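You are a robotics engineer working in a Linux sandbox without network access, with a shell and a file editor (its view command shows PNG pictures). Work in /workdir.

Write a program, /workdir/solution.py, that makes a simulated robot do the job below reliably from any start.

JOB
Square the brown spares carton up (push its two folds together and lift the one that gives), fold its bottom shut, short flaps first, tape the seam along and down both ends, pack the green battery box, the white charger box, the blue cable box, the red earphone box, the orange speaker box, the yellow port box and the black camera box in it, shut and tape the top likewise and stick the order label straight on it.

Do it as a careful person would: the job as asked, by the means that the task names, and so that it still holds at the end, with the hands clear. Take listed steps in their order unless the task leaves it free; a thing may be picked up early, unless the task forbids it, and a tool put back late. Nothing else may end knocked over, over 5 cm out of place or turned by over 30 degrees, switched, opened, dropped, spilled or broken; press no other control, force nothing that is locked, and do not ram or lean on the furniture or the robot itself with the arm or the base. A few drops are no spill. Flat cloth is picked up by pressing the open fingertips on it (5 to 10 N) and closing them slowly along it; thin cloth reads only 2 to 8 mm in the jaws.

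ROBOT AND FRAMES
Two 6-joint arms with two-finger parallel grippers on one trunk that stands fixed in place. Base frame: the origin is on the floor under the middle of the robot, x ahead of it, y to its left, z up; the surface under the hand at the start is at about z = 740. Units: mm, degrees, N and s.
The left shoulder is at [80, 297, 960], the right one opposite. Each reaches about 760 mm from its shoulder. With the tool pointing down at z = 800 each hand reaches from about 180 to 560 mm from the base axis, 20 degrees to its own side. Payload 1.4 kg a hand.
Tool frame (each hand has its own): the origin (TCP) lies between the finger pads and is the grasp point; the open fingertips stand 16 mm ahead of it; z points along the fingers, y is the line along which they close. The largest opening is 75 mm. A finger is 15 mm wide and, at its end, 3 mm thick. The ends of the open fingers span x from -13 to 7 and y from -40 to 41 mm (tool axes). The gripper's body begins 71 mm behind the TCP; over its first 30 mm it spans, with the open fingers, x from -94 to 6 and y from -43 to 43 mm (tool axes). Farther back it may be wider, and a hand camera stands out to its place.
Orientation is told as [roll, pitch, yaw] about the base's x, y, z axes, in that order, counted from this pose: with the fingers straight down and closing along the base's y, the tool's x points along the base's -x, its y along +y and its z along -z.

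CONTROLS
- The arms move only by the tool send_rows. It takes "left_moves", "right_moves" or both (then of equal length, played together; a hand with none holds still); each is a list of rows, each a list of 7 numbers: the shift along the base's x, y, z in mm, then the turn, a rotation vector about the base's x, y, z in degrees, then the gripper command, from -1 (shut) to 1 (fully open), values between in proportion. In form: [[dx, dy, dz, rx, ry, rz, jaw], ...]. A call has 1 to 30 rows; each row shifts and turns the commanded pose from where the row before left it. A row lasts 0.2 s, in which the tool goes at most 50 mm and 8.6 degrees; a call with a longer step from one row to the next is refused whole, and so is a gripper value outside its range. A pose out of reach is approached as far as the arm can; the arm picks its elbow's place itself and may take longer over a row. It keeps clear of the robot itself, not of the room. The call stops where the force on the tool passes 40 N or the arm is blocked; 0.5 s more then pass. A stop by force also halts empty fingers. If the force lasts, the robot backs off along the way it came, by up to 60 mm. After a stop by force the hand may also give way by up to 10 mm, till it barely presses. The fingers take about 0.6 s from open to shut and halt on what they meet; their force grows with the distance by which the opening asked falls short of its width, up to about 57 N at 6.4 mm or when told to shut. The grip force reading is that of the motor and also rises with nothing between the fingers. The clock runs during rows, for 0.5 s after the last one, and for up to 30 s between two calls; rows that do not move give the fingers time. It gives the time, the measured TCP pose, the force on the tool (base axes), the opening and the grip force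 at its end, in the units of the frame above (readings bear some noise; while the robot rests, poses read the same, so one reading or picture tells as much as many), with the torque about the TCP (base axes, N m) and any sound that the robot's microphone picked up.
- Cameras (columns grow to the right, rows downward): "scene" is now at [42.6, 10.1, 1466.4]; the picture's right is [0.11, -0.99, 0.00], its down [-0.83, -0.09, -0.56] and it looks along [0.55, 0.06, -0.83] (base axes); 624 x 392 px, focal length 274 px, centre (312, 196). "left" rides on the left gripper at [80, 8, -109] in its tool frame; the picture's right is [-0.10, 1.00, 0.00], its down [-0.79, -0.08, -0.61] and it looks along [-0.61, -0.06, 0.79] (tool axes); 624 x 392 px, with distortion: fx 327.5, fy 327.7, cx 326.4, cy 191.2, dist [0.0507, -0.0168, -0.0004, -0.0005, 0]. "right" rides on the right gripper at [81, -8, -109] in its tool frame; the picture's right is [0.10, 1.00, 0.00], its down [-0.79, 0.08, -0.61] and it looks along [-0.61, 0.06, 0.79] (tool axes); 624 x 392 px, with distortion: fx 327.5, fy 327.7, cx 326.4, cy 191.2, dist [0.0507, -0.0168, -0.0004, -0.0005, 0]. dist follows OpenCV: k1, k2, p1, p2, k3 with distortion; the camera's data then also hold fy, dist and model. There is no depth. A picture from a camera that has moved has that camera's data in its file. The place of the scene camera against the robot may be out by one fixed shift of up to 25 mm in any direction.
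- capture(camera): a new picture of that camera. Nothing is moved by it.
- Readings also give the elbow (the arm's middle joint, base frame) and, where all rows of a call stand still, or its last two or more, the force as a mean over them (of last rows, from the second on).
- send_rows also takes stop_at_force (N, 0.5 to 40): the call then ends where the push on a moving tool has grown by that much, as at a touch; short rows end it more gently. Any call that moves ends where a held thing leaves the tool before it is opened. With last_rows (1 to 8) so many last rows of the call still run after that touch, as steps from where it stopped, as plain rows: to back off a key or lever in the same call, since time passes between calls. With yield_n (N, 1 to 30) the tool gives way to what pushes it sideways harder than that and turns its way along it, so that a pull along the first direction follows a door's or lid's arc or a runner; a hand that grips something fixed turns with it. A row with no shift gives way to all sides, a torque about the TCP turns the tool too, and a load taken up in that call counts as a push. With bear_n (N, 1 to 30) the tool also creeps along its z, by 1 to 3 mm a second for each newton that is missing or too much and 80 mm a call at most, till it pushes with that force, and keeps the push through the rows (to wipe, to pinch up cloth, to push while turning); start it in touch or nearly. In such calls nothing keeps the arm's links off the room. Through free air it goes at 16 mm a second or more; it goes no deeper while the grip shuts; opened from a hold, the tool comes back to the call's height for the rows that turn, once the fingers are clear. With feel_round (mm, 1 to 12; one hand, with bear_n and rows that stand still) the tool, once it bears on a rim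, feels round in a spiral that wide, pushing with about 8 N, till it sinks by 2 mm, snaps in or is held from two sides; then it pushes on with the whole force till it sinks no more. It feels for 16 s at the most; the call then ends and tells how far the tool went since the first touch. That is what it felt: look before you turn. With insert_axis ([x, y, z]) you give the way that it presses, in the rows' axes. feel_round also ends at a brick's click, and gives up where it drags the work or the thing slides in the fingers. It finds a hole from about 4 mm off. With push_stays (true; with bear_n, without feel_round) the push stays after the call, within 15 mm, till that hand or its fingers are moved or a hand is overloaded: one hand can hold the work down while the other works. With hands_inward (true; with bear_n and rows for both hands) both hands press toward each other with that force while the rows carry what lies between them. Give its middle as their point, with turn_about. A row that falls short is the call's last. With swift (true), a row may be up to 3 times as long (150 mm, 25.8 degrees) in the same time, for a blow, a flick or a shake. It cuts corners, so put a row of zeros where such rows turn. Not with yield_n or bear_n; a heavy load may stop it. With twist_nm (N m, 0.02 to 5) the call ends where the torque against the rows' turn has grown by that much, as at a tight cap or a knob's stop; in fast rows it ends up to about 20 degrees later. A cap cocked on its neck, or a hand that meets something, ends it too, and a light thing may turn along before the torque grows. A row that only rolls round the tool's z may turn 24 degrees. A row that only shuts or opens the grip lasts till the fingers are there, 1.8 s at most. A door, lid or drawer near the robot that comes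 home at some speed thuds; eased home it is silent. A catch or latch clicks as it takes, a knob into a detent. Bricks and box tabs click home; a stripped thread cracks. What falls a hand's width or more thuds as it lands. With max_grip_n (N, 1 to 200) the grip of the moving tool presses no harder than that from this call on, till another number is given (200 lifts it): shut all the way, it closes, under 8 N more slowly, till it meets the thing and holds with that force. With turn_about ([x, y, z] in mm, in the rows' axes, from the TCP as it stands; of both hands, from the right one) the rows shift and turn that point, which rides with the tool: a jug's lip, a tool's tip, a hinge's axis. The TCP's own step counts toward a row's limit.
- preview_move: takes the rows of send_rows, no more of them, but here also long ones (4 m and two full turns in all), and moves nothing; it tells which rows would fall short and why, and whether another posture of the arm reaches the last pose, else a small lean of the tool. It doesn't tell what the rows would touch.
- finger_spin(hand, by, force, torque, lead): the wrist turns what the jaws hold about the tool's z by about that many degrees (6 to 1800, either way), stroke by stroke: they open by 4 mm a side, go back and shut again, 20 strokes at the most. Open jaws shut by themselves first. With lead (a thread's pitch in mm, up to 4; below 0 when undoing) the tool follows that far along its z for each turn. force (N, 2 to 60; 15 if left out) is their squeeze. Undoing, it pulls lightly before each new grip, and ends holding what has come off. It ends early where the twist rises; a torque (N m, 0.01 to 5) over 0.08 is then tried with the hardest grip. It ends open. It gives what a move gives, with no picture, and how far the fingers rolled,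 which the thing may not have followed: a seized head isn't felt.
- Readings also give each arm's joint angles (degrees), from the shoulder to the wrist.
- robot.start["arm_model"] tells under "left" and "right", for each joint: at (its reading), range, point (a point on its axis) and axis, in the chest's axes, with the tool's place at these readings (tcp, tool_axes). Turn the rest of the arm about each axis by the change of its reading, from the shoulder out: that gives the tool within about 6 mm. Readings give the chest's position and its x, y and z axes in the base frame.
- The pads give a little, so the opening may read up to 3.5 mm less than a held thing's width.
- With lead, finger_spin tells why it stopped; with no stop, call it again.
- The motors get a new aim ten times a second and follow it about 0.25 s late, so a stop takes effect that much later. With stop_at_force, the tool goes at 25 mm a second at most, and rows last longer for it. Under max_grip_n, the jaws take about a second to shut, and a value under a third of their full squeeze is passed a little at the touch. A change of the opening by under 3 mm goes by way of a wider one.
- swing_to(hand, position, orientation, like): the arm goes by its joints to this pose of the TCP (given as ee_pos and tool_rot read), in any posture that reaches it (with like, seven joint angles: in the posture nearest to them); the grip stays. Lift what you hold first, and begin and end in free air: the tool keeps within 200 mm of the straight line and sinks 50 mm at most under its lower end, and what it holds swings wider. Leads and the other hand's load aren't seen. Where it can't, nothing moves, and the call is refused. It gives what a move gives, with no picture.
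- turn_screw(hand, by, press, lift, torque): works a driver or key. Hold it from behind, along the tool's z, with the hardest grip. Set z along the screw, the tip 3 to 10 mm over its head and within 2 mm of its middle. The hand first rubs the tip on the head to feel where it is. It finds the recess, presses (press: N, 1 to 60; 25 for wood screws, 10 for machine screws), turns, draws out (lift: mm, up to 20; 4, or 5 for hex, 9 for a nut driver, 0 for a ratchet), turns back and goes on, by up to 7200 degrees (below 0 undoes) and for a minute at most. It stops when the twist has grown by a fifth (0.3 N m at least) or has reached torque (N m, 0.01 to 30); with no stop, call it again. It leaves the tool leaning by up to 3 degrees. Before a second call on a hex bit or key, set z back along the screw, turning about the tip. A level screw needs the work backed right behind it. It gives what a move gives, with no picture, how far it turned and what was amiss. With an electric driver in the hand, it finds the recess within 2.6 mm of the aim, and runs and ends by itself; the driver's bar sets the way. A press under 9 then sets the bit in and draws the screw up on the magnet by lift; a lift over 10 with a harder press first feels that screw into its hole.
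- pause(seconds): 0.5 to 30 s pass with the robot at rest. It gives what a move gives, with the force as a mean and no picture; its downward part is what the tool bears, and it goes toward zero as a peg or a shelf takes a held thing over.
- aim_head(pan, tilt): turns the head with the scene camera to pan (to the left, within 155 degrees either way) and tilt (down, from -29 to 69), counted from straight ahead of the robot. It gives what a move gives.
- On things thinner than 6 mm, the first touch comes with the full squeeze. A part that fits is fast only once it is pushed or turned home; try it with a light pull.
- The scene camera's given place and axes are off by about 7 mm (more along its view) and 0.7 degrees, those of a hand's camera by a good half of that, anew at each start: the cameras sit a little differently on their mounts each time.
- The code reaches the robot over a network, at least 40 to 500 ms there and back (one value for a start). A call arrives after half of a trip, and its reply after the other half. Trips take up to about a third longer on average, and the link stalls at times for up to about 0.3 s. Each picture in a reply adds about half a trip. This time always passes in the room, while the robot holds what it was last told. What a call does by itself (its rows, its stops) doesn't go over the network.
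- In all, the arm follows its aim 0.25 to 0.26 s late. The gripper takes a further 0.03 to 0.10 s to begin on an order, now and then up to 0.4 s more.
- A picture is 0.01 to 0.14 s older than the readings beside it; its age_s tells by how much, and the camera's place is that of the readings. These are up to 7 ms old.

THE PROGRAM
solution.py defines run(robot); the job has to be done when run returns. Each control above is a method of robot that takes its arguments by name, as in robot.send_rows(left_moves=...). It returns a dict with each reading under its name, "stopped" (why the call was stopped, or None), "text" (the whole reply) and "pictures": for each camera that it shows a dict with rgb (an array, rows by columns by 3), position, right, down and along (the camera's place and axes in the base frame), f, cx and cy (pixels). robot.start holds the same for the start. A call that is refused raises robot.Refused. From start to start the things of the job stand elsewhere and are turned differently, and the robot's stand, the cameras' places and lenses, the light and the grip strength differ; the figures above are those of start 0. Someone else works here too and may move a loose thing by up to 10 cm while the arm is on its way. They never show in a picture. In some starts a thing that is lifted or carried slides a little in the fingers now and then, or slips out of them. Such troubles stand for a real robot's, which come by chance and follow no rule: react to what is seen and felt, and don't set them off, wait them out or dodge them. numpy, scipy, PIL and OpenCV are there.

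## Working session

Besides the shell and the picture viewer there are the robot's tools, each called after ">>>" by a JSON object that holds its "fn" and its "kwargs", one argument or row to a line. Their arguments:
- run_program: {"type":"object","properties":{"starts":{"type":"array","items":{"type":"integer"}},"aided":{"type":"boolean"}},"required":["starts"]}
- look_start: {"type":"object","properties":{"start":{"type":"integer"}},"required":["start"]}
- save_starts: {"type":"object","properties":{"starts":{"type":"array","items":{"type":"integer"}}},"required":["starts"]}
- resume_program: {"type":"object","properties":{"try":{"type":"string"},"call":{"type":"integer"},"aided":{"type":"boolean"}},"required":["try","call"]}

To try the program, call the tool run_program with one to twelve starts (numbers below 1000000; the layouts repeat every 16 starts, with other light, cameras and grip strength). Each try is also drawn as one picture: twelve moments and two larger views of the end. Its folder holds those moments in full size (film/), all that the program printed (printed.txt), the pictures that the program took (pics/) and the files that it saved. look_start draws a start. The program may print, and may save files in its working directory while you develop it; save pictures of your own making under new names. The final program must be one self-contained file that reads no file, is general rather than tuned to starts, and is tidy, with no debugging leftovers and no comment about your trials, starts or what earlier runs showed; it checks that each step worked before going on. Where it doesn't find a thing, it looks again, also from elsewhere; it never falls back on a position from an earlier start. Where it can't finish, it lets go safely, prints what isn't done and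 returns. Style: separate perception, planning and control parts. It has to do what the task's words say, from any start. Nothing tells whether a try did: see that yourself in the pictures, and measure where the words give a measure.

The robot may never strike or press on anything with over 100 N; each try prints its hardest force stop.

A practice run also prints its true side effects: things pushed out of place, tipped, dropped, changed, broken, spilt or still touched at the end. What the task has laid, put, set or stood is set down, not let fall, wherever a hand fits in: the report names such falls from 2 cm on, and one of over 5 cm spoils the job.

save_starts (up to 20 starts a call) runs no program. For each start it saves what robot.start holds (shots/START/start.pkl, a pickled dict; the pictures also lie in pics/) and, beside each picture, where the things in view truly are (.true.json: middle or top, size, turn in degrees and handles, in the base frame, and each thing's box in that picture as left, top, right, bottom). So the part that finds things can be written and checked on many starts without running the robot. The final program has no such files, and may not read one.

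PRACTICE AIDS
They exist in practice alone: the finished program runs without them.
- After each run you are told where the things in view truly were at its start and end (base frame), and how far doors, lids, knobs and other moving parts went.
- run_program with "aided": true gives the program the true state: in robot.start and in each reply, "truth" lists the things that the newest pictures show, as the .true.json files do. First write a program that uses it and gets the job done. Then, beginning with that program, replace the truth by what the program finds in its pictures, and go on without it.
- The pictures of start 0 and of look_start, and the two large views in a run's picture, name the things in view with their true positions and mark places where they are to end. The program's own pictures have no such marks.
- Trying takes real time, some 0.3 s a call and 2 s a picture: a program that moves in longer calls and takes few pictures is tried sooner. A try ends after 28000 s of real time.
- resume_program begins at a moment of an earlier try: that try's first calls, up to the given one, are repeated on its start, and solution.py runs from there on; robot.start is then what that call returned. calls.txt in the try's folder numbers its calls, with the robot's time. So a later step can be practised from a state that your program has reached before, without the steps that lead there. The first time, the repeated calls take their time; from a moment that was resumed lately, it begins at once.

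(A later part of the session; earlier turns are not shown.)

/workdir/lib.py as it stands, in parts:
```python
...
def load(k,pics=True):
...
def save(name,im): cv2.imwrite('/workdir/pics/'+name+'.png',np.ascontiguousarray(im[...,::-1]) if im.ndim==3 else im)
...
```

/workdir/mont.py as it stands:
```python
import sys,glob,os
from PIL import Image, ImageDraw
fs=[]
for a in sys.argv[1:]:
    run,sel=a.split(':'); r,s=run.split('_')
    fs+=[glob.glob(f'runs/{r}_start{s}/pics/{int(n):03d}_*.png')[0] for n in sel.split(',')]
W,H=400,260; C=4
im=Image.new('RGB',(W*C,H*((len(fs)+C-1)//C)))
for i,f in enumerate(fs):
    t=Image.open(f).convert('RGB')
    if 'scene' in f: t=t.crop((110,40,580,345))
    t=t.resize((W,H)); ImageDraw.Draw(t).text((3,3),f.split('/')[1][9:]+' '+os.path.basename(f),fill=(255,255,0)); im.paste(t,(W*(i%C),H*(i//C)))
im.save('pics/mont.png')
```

View /workdir/pics/mont.png

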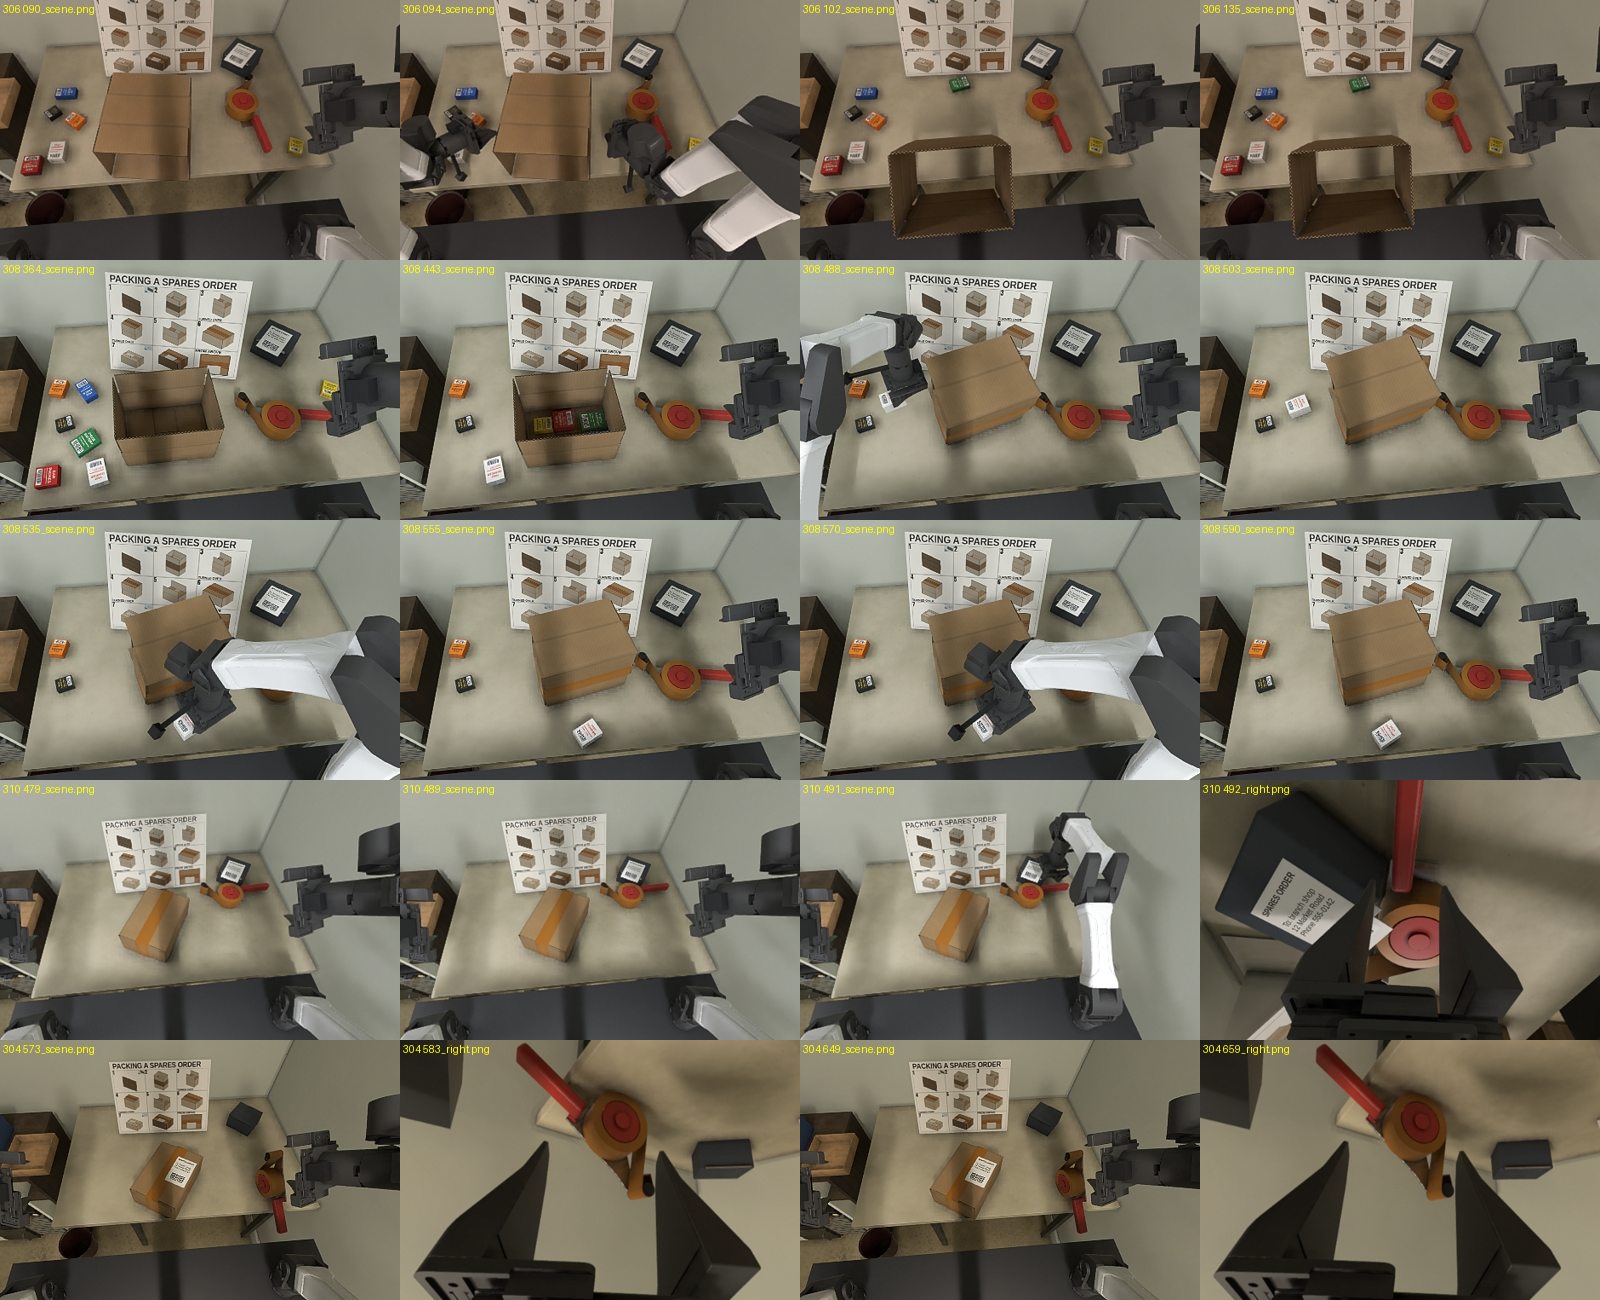

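```bash
cd /workdir && ls runs/096_start306/film; sed -n 93,102p runs/096_start306/calls.txt | tr '\n' ';'; python3 mont.py 096_308:426,448,452,465,467,481,483,450 && python3 -c "
from PIL import Image
import glob
a=Image.open('pics/mont.png'); fs=sorted(glob.glob('runs/096_start306/film/*'))[8:11]
c=Image.new('RGB',(a.width,a.height+380)); c.paste(a,(0,0))
for i,f in enumerate(fs): c.paste(Image.open(f).convert('RGB').resize((533,380)),(533*i,a.height))
c.save('pics/mont.png')"; sed -n '/^TO_RAISE\|^TO_TIP/,/^def gripping_flap/p' p/f_moves.py; grep -n "def pinching" -B3 -A3 p/f_moves.py | head -0; sed -n '/^def gun_grasp/,/^def stroke/p' p/f_moves.py; grep -n "def sliding" -A14 p/f_moves.py
```

```text
00_0s.png
01_20s.png
02_49s.png
03_71s.png
04_79s.png
05_104s.png
06_128s.png
07_170s.png
08_205s.png
09_236s.png
10_265s.png
11_279s.png
93 213.0 s send_rows;94 214.9 s send_rows;95 216.7 s send_rows;96 219.0 s send_rows;97 219.8 s swing_to;98 222.0 s send_rows;99 222.9 s swing_to;100 223.0 s capture;101 223.2 s capture;102 223.4 s capture;TO_RAISE, TO_TIP = ((-28, 0, 0), Carton.LONG, -0.04), ((-40, 0, -8), Carton.LONG, 0)
TO_SWIVEL, BY_LONG_WALLS = ((0, 0, 22), Carton.LONG, 0), ((0, 0, 22), Carton.WIDE, 0)


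def pinching(hand, hold, lean, first, last, frame, turned=0.0, force=0.0, gap=0.0):
    """Fingertips on a wall.  They turn with the carton from their first pitch on, but not beyond the last."""
    side, (middle, length, slope) = SIDE[hand], hold
    outward = side * vec(0, 1, slope)
    point = frame(middle + outward * (length / 2 + 6 + gap)) + UP * 0.6 * max(gap - 8, 0)
    return touch(point, frame.R @ from_rpy(-side * lean, min(first, last - turned), 0), force * (0.06 * UP - frame.R @ outward))


def tumbling(carton, goal):
    """The carton's frames, each with its turn, as it goes over forward, just clear of the table, and on to a place."""
    start = carton.across
    corners = start.inv()(np.vstack(carton.parts()))
    frames = []
    for turned in range(0, 91, 10):
        frame = start.toward(level(*goal), min(turned / 80, 1)) @ Pose(R=rot_y(turned))
        lift = np.interp(turned, (0, 10, 60, 80, 90), (0, 7, 12, 7, -1))
        frames.append((frame.shifted(UP * (TABLE + lift - frame(corners)[:, 2].min())), turned))
    return frames


def swivelling(start, goal, yaw=0.0):
    """A level frame of the carton as that is lifted and turned about the vertical, on its way to a place."""
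    end = level(*goal[:2], start.p[2], yaw)
    return [(start.toward(end, share).shifted(UP * lift), 0)
            for share, lift in ((0, 0), (0, 6), (0.2, 6), (0.4, 6), (0.6, 6), (0.8, 6), (1, 6), (1, -1))]


def folding(hinge, R, radius, angle, force=0.0, gap=0.0):
    """Fingertips on the outside of a flap.  The hinge's frame is level, with y outward."""
    outward = hinge.R @ (0, cos(angle), sin(angle))
    return touch(hinge((0, -radius * sin(angle), radius * cos(angle))) + outward * gap, R, -force * outward)


def folding_short(hand, tilt, lid, angle, *state):
    """On the short flap at the hand's own side.  The lid's x points to the right."""
    side = SIDE[hand]
    hinge = lid @ level(-side * Carton.LONG / 2, 0, -1.5 * Carton.CARD, 90 * side)
    return folding(hinge, lid.R @ rot_x(tilt) @ from_rpy(0, -22, 90 - 90 * side), np.interp(angle, (50, 90), (69, 63)), angle, *state)


SHORT_FOLD = ((0, 0, 50), (0, 0, 25), (20, 2, 16), (40, 3, 11), (65, 3, 8), (90, 3, 6), (110, 3, 8), (130, 3, 10), (147, 3, 11))
SHORT_RELEASE = ((120, 1, 9), (90, 0, 8), (60, 0, 30), (35, 0, 50))


def folding_long(hand, lean, pitch, lid, angle, *state):
    """On the long flap at the hand's own side.  The lid's x points away from the robot."""
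    side = SIDE[hand]
    hinge = lid @ level(HOLD_AT, side * Carton.WIDE / 2, -0.5 * Carton.CARD, 90 - 90 * side)
    radius = 66 if hand == "left" else np.interp(angle, (40, 90), (62, 50))
    return folding(hinge, lid.R @ from_rpy(-side * lean, pitch, 0), radius, angle, *state)


HOLD_AT = -50.0


def straddling(pitch, lid, jaw, lean, force):
    """The left hand with one fingertip on its own long flap, and the other one opening out over the seam."""
    return touch(lid((HOLD_AT, 21, 0.5)), lid.R @ from_rpy(-lean, pitch, 0), -UP * force, jaw, 1)


STRADDLE = ((19, 25, 6), (38, 25, 6), (38, 25, 6), (38, 0, 6), (38, 0, 9), (38, 0, 12))


def steadying(lean, pitch, lid, down=0.0, along=0.0):
    """The left fingertips on the lid, beside the way of the tape."""
    return touch(lid((10, 60, 3)), lid.R @ from_rpy(-lean, pitch, 0), lid.R @ (along, 0, -down))


def gripping_flap(aside, pitch, end, slant=0.0, high=0.0, jaw=0.0):
def gun_grasp(pitch, turn, tilt=0, back=50):
    """The tool's pose in the frame of a gun that rests at a tilt.  Taping needs the turn of 180, which has the camera over the roll."""
    return Pose((-back, -18, 0), rot_x(-tilt)) @ Pose((0, 0, -3), from_rpy(0, -pitch, 0) @ rot_z(turn))


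def handle_width(grasp):
    return abs(grasp.R[:, 1] @ Gun.HANDLE)


def reaching_gun(gun, grasp, play=24):
    """The aims well over the gun's handle, just over it and round it."""
    return [Aim((gun @ grasp).shifted(UP * high), round(handle_width(grasp)) + play) for high in (90, 38, 0)]


def leaning_gun(frame, tilt, grasp):
    """The way down that stands the gun on edge over a frame, and the way out from under its handle."""
    down = reaching_gun(frame @ Gun.settled(tilt, (0,)), grasp, 36)
    balls = carried(down[-1].pose, hand_balls(down[-1].jaw))
    low = down[-1].shifted(-UP * np.clip((balls[:, 2] - balls[:, 3]).min() - TABLE - 9, 0, 24))
    out = -frame.R[:, 1] * np.sign(frame.R[:, 1] @ low.pose.R[:, 2])
    return down, [low.shifted(out * far + UP * high) for far, high in ((15, 0), (70, 0), (80, 80))]


def taping(grasp, lid, along, high, lean, push_along=0.0, push_up=0.0, aside=0.0):
    """The gun upright over the seam, leaning toward the robot, with its roller's axle at a place in the lid's frame.

    On the upright carton it goes no lower than to where the bottom's tape ends.
    """
    R = lid.R @ axes_along((0, -1, 0), (sin(lean), 0, -cos(lean)))
    gun = Pose(lid((along, aside, max(high, TABLE + 60 - lid.p[2]))) - R @ Gun.ROLLER, R)
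    return Aim(gun @ grasp, 0.0, lid.R @ (push_along, 0, push_up), grasp.inv()(Gun.ROLLER))


def stroke(grasp, lid, states):
216:def sliding(R, point, force=0.0, high=0.0):
217-    """The lower fingertip on top of a thing, to draw it over the table."""
218-    return touch(point + UP * (2.5 + high), R, -UP * force, 6, -np.sign(R[2, 1]))
219-
220-
221-def slide_points(box, place):
222-    """Where a fingertip begins and ends as it draws a box to a place: behind the middle, or the box would tip over."""
223-    ahead, limit = box.pose.R.T @ unit(place.top - box.top), np.abs(box.size / 2 - 11)
224-    behind = box.pose.R @ np.clip(-0.5 * box.size[2] * ahead, -limit, limit)
225-    return box.top + behind, place.top + behind
226-
227-
228-def holding_label(skew, label, dip, high=0.0, along=0.0, back=0.0, jaw=0.0):
229-    """The jaws, nearly level, round the near end of the label."""
230-    R = label.R @ rot_y(dip) @ rot_z(skew) @ from_rpy(0, -90, 0) @ rot_z(-90)
```

View /workdir/pics/mont.png

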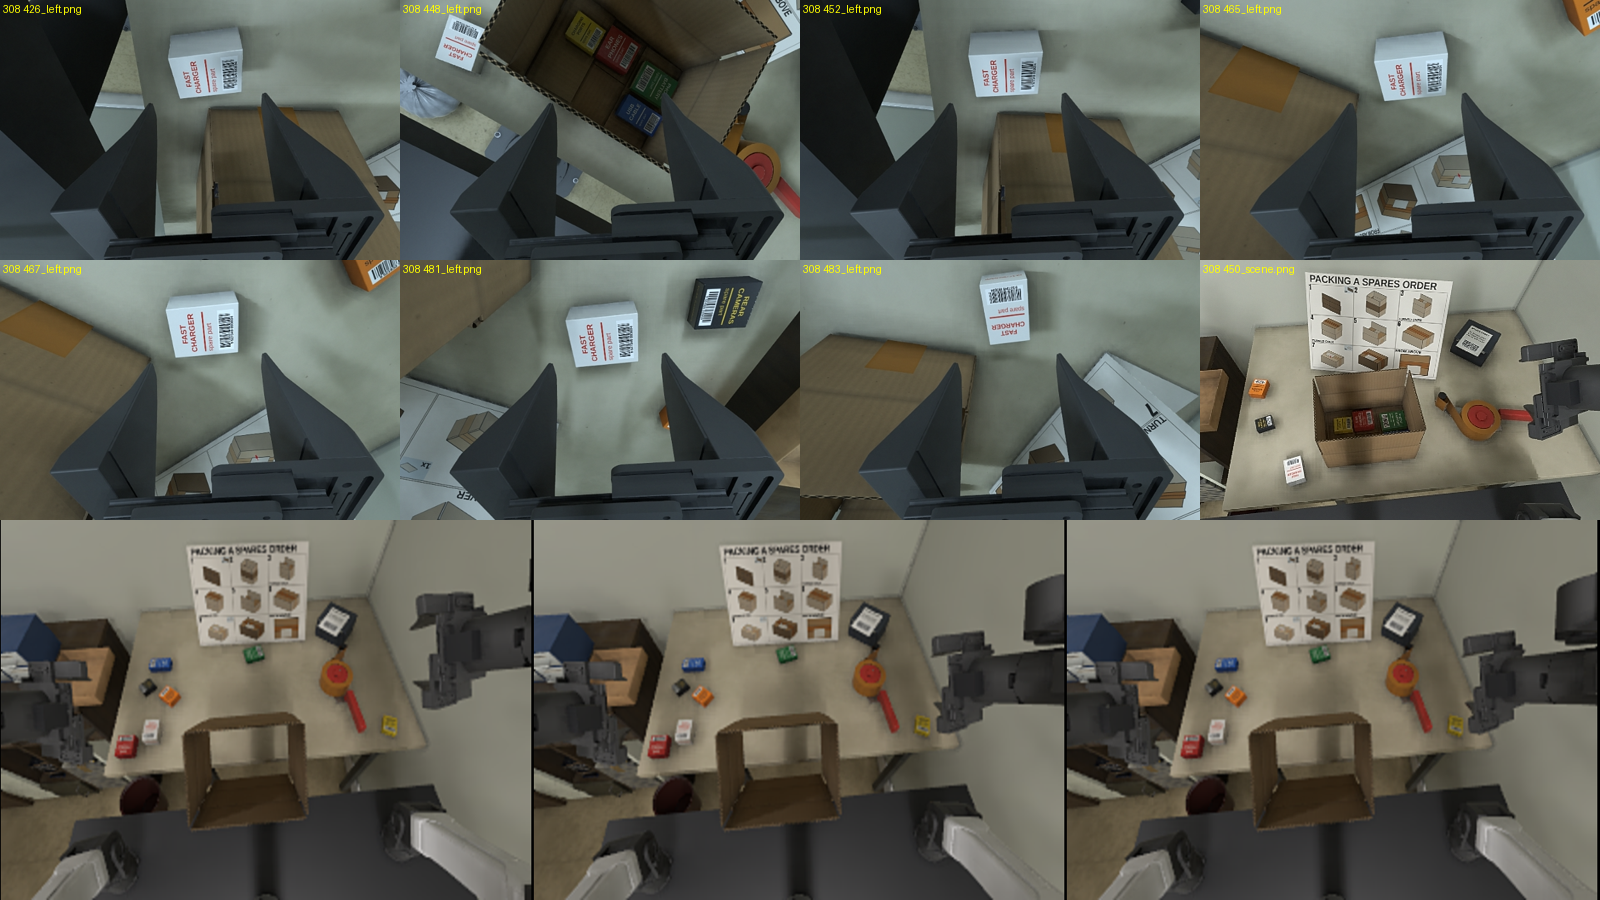

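```bash
cd /workdir; sed -n 70,80p runs/096_start306/calls.txt | tr '\n' ';'; sed -n '/^class Carton/,/^class Box/p' p/c_things.py | head -100; sed -n 42,78p p/e_find.py; grep -n "def handle_grasps" -A8 p/*.py | cut -d- -f3-; python3 -c "
import pickle; L=pickle.load(open('layouts.pkl','rb')); print([(i,[round(v) for v in L[i]['table']]) for i in range(16)])"; grep -n swing runs/096_start310/calls.txt | head -12 | tr '\n' ';'
```

```text
70 170.6 s capture;71 170.9 s capture;72 176.4 s send_rows;73 176.5 s capture;74 179.3 s send_rows;75 182.9 s send_rows;76 185.2 s send_rows;77 187.6 s send_rows;78 189.5 s send_rows;79 194.4 s send_rows;80 194.5 s capture;class Carton:
    """A tube of four walls with four flaps at either end.

    Its frame sits in the middle of the tube, with x along the long walls and z along the tube.  The flap
    angles (0 straight on, 90 shut) are those of the +z end and then of the -z end, each in the order
    +x, -x (short flaps), +y, -y (long flaps).  The corner angle is 90 once the tube is square.
    """

    LONG, WIDE, HIGH, CARD, FLAP, SLOT = 240.0, 170.0, 101.0, 3.5, 85.0, 7.0
    LID, FLAT = (HIGH + CARD) / 2, 2.2

    def __init__(self, pose, corner=90.0, flaps=np.zeros(8)):
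        self.pose, self.corner, self.flaps = pose, corner, np.array(flaps, float)

    @classmethod
    def lying(cls, ground, corner, flaps=np.zeros(8)):
        """On one long wall, whose middle is at the frame ground, with the tube along that frame's x."""
        middle = (0, -cls.WIDE / 2 * cos(corner), cls.CARD + cls.WIDE / 2 * sin(corner))
        return cls(ground @ Pose(middle, axes_along((1, 0, 0), (0, 1, 0))), corner, flaps)

    @property
    def ground(self):
        """The frame under the long wall on which it lies."""
        middle = self.across((0, self.WIDE / 2 * cos(self.corner), 0))
        return level(*middle[:2], TABLE, self.across.yaw)

    @property
    def across(self):
        """The level frame in its middle, with y along the long walls and to the left."""
        return level(*self.pose.p, 20 + wrap(self.pose.yaw + 70, 180))

    @property
    def lid(self):
        """The level frame on its upper end as that would be when shut, with x along the seam and to the right."""
        return self.across.moved(0, 0, -90).shifted(UP * self.LID)

    @property
    def stands(self):
        """Whether it is on one of its ends."""
        return abs(self.pose.R[2, 2]) > 0.5

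    @property
    def askew(self):
        """Whether its long walls are far from facing the robot."""
        return abs(self.across.yaw) > 28

    @property
    def slant(self):
        """By how much the short walls of the standing carton are turned from square, seen from above."""
        return wrap(self.panels()[0].pose.yaw - self.pose.yaw, 180)

    @property
    def upper(self):
        """Which of the flaps are those of its upper end."""
        return slice(0, 4) if self.pose.R[2, 2] > 0 else slice(4, 8)

    def at(self, pose):
        return Carton(pose, self.corner, self.flaps)

    def folded(self, *upper):
        carton = self.at(self.pose)
        carton.flaps[self.upper] = upper
        return carton

    def on_table(self):
        return self.at(self.pose.shifted(UP * (TABLE - np.vstack(self.parts())[:, 2].min())))

    def panels(self):
        """The four walls and then the eight flaps."""
        across = vec(-cos(self.corner), sin(self.corner), 0) * self.WIDE / 2
        along = vec(self.LONG / 2, 0, 0)
        short, long = (self.WIDE, self.HIGH / 2 - self.CARD), (self.LONG, self.HIGH / 2)
        sides = [(along, 90 - self.corner, *short), (-along, 270 - self.corner, *short), (across, 90, *long), (-across, -90, *long)]
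        walls, flaps = [], [None] * 8
        for k, (middle, outward, width, hinge) in enumerate(sides):
            wall = self.pose @ Pose(middle, rot_z(outward))
            walls.append(Block(wall @ Pose((self.CARD / 2, 0, 0)), (self.CARD, width, 2 * hinge)))
            for index, end in ((k, 1), (k + 4, -1)):
                bend = rot_y(-end * self.flaps[index])
                centre = (self.CARD / 2, 0, end * hinge) + bend[:, 2] * end * self.FLAP / 2
                flaps[index] = Block(wall @ Pose(centre, bend), (self.CARD, width - self.SLOT, self.FLAP))
        return walls + flaps

    def parts(self):
        return [panel.corners for panel in self.panels()]

    def creases(self):
        """The ends of the creases and slots that show on the upper side of the flat carton."""
        panels = self.panels()
        short, long = panels[0], panels[2]
        lines = [wall.pose(wall.size / 2 * [(1, -0.95, end), (1, 0.95, end)]) for wall in (short, long) for end in (-1, 1)]
        return lines + [short.pose(short.size / 2 * [(1, 1, 0.1 * end), (1, 1, 2.7 * end)]) for end in (-1, 1)]


class Box(Block):
def search_carton(camera, seen, carton, reach, turns=range(-30, 31, 6)):
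    parts = [carton.pose.inv()(part) for part in carton.parts()]
    score, pose = search(camera, seen, lambda pose: [pose(part) for part in parts], carton.pose, reach, turns, 6)
    return score, carton.at(pose)


def find_carton(cameras, guesses, reach):
    """The opened carton, which is looked for in the first picture and fitted to all of them; or None."""
    maps = [like_card(camera) for camera in cameras]

    def card_covered(carton):
        return sum((camera.silhouette(carton.parts()) * camera.free * (3 * seen - 2)).sum() for camera, seen in zip(cameras, maps))
    likely = sorted((search_carton(cameras[0], maps[0], guess, reach) for guess in guesses), key=lambda found: -found[0])[:3]
    quality, carton = fit_carton(cameras, max((fit_carton(cameras, guess)[1] for _, guess in likely), key=card_covered))
    trace("carton", len(cameras), likely[0][0], quality, carton)
    return carton if quality > 0.35 else None


def has_moved(camera, carton):
    """Whether the carton shows clearly better somewhere else than where it is thought to be."""
    seen = like_card(camera)
    here, (elsewhere, found) = search_carton(camera, seen, carton, 6, [0])[0], search_carton(camera, seen, carton, 120)
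    trace("check", here, elsewhere, found)
    return elsewhere > here + 0.05 and found.pose.gap(carton.pose)[0] > 15


def fit_carton(cameras, carton):
    """Refine the carton's place, its corner and the flaps that stand up.  Returns how well it fits, and the carton."""
    standing, upper = carton.stands, carton.flaps[carton.upper]

    def varied(x):
        other = Carton(carton.pose.moved(*x[:3]), max(carton.corner + x[3], Carton.FLAT), carton.flaps)
        rise = Carton.WIDE / 2 * (sin(other.corner) - sin(carton.corner))
        return other.folded(*(upper + x[4:] * (upper < 60))) if standing else other.at(other.pose.shifted(UP * rise))
    x, quality = fit(cameras, like_card, lambda x: varied(x).parts(), (15, 15, 8, 10, 4, 4, 4, 4)[:8 if standing else 4], (14, 10, 7, 4, 3))
    return quality, varied(x)

p/g_plan.py:10:def handle_grasps(tilt):
    """The grasps on a gun at a tilt that keep the hand clear of its roll and its plate."""
    body = Solids(Gun.blocks(Pose())[1:])
    ways = ([gun_grasp(pitch, turn, tilt, back) for back in range(62, 105, 6)] for pitch in (20, 5, 35, -10, -25, -40) for turn in (180, 0))
    clear = ([grasp for grasp in way if body.clearance(carried(grasp, hand_balls(44))) > 9][:1] for way in ways)
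    return sorted(sum(clear, []), key=lambda grasp: -grasp.p[0])


def box_load(box, grasp):
[(0, [625, -85, 740]), (1, [625, -135, 740]), (2, [625, -35, 740]), (3, [575, -185, 740]), (4, [525, -135, 740]), (5, [525, -85, 740]), (6, [525, -35, 740]), (7, [675, -185, 740]), (8, [525, -35, 740]), (9, [625, -185, 740]), (10, [575, -35, 740]), (11, [525, -35, 740]), (12, [525, -135, 740]), (13, [625, -135, 740]), (14, [525, -85, 740]), (15, [625, -85, 740])]
237:237 498.4 s swing_to;239:239 502.4 s swing_to;240:240 503.1 s swing_to;242:242 506.1 s swing_to;437:437 956.5 s swing_to;439:439 959.5 s swing_to;440:440 960.3 s swing_to;443:443 969.1 s swing_to;465:465 999.0 s swing_to;467:467 1004.0 s swing_to;483:483 1025.6 s swing_to;485:485 1030.5 s swing_to;
```

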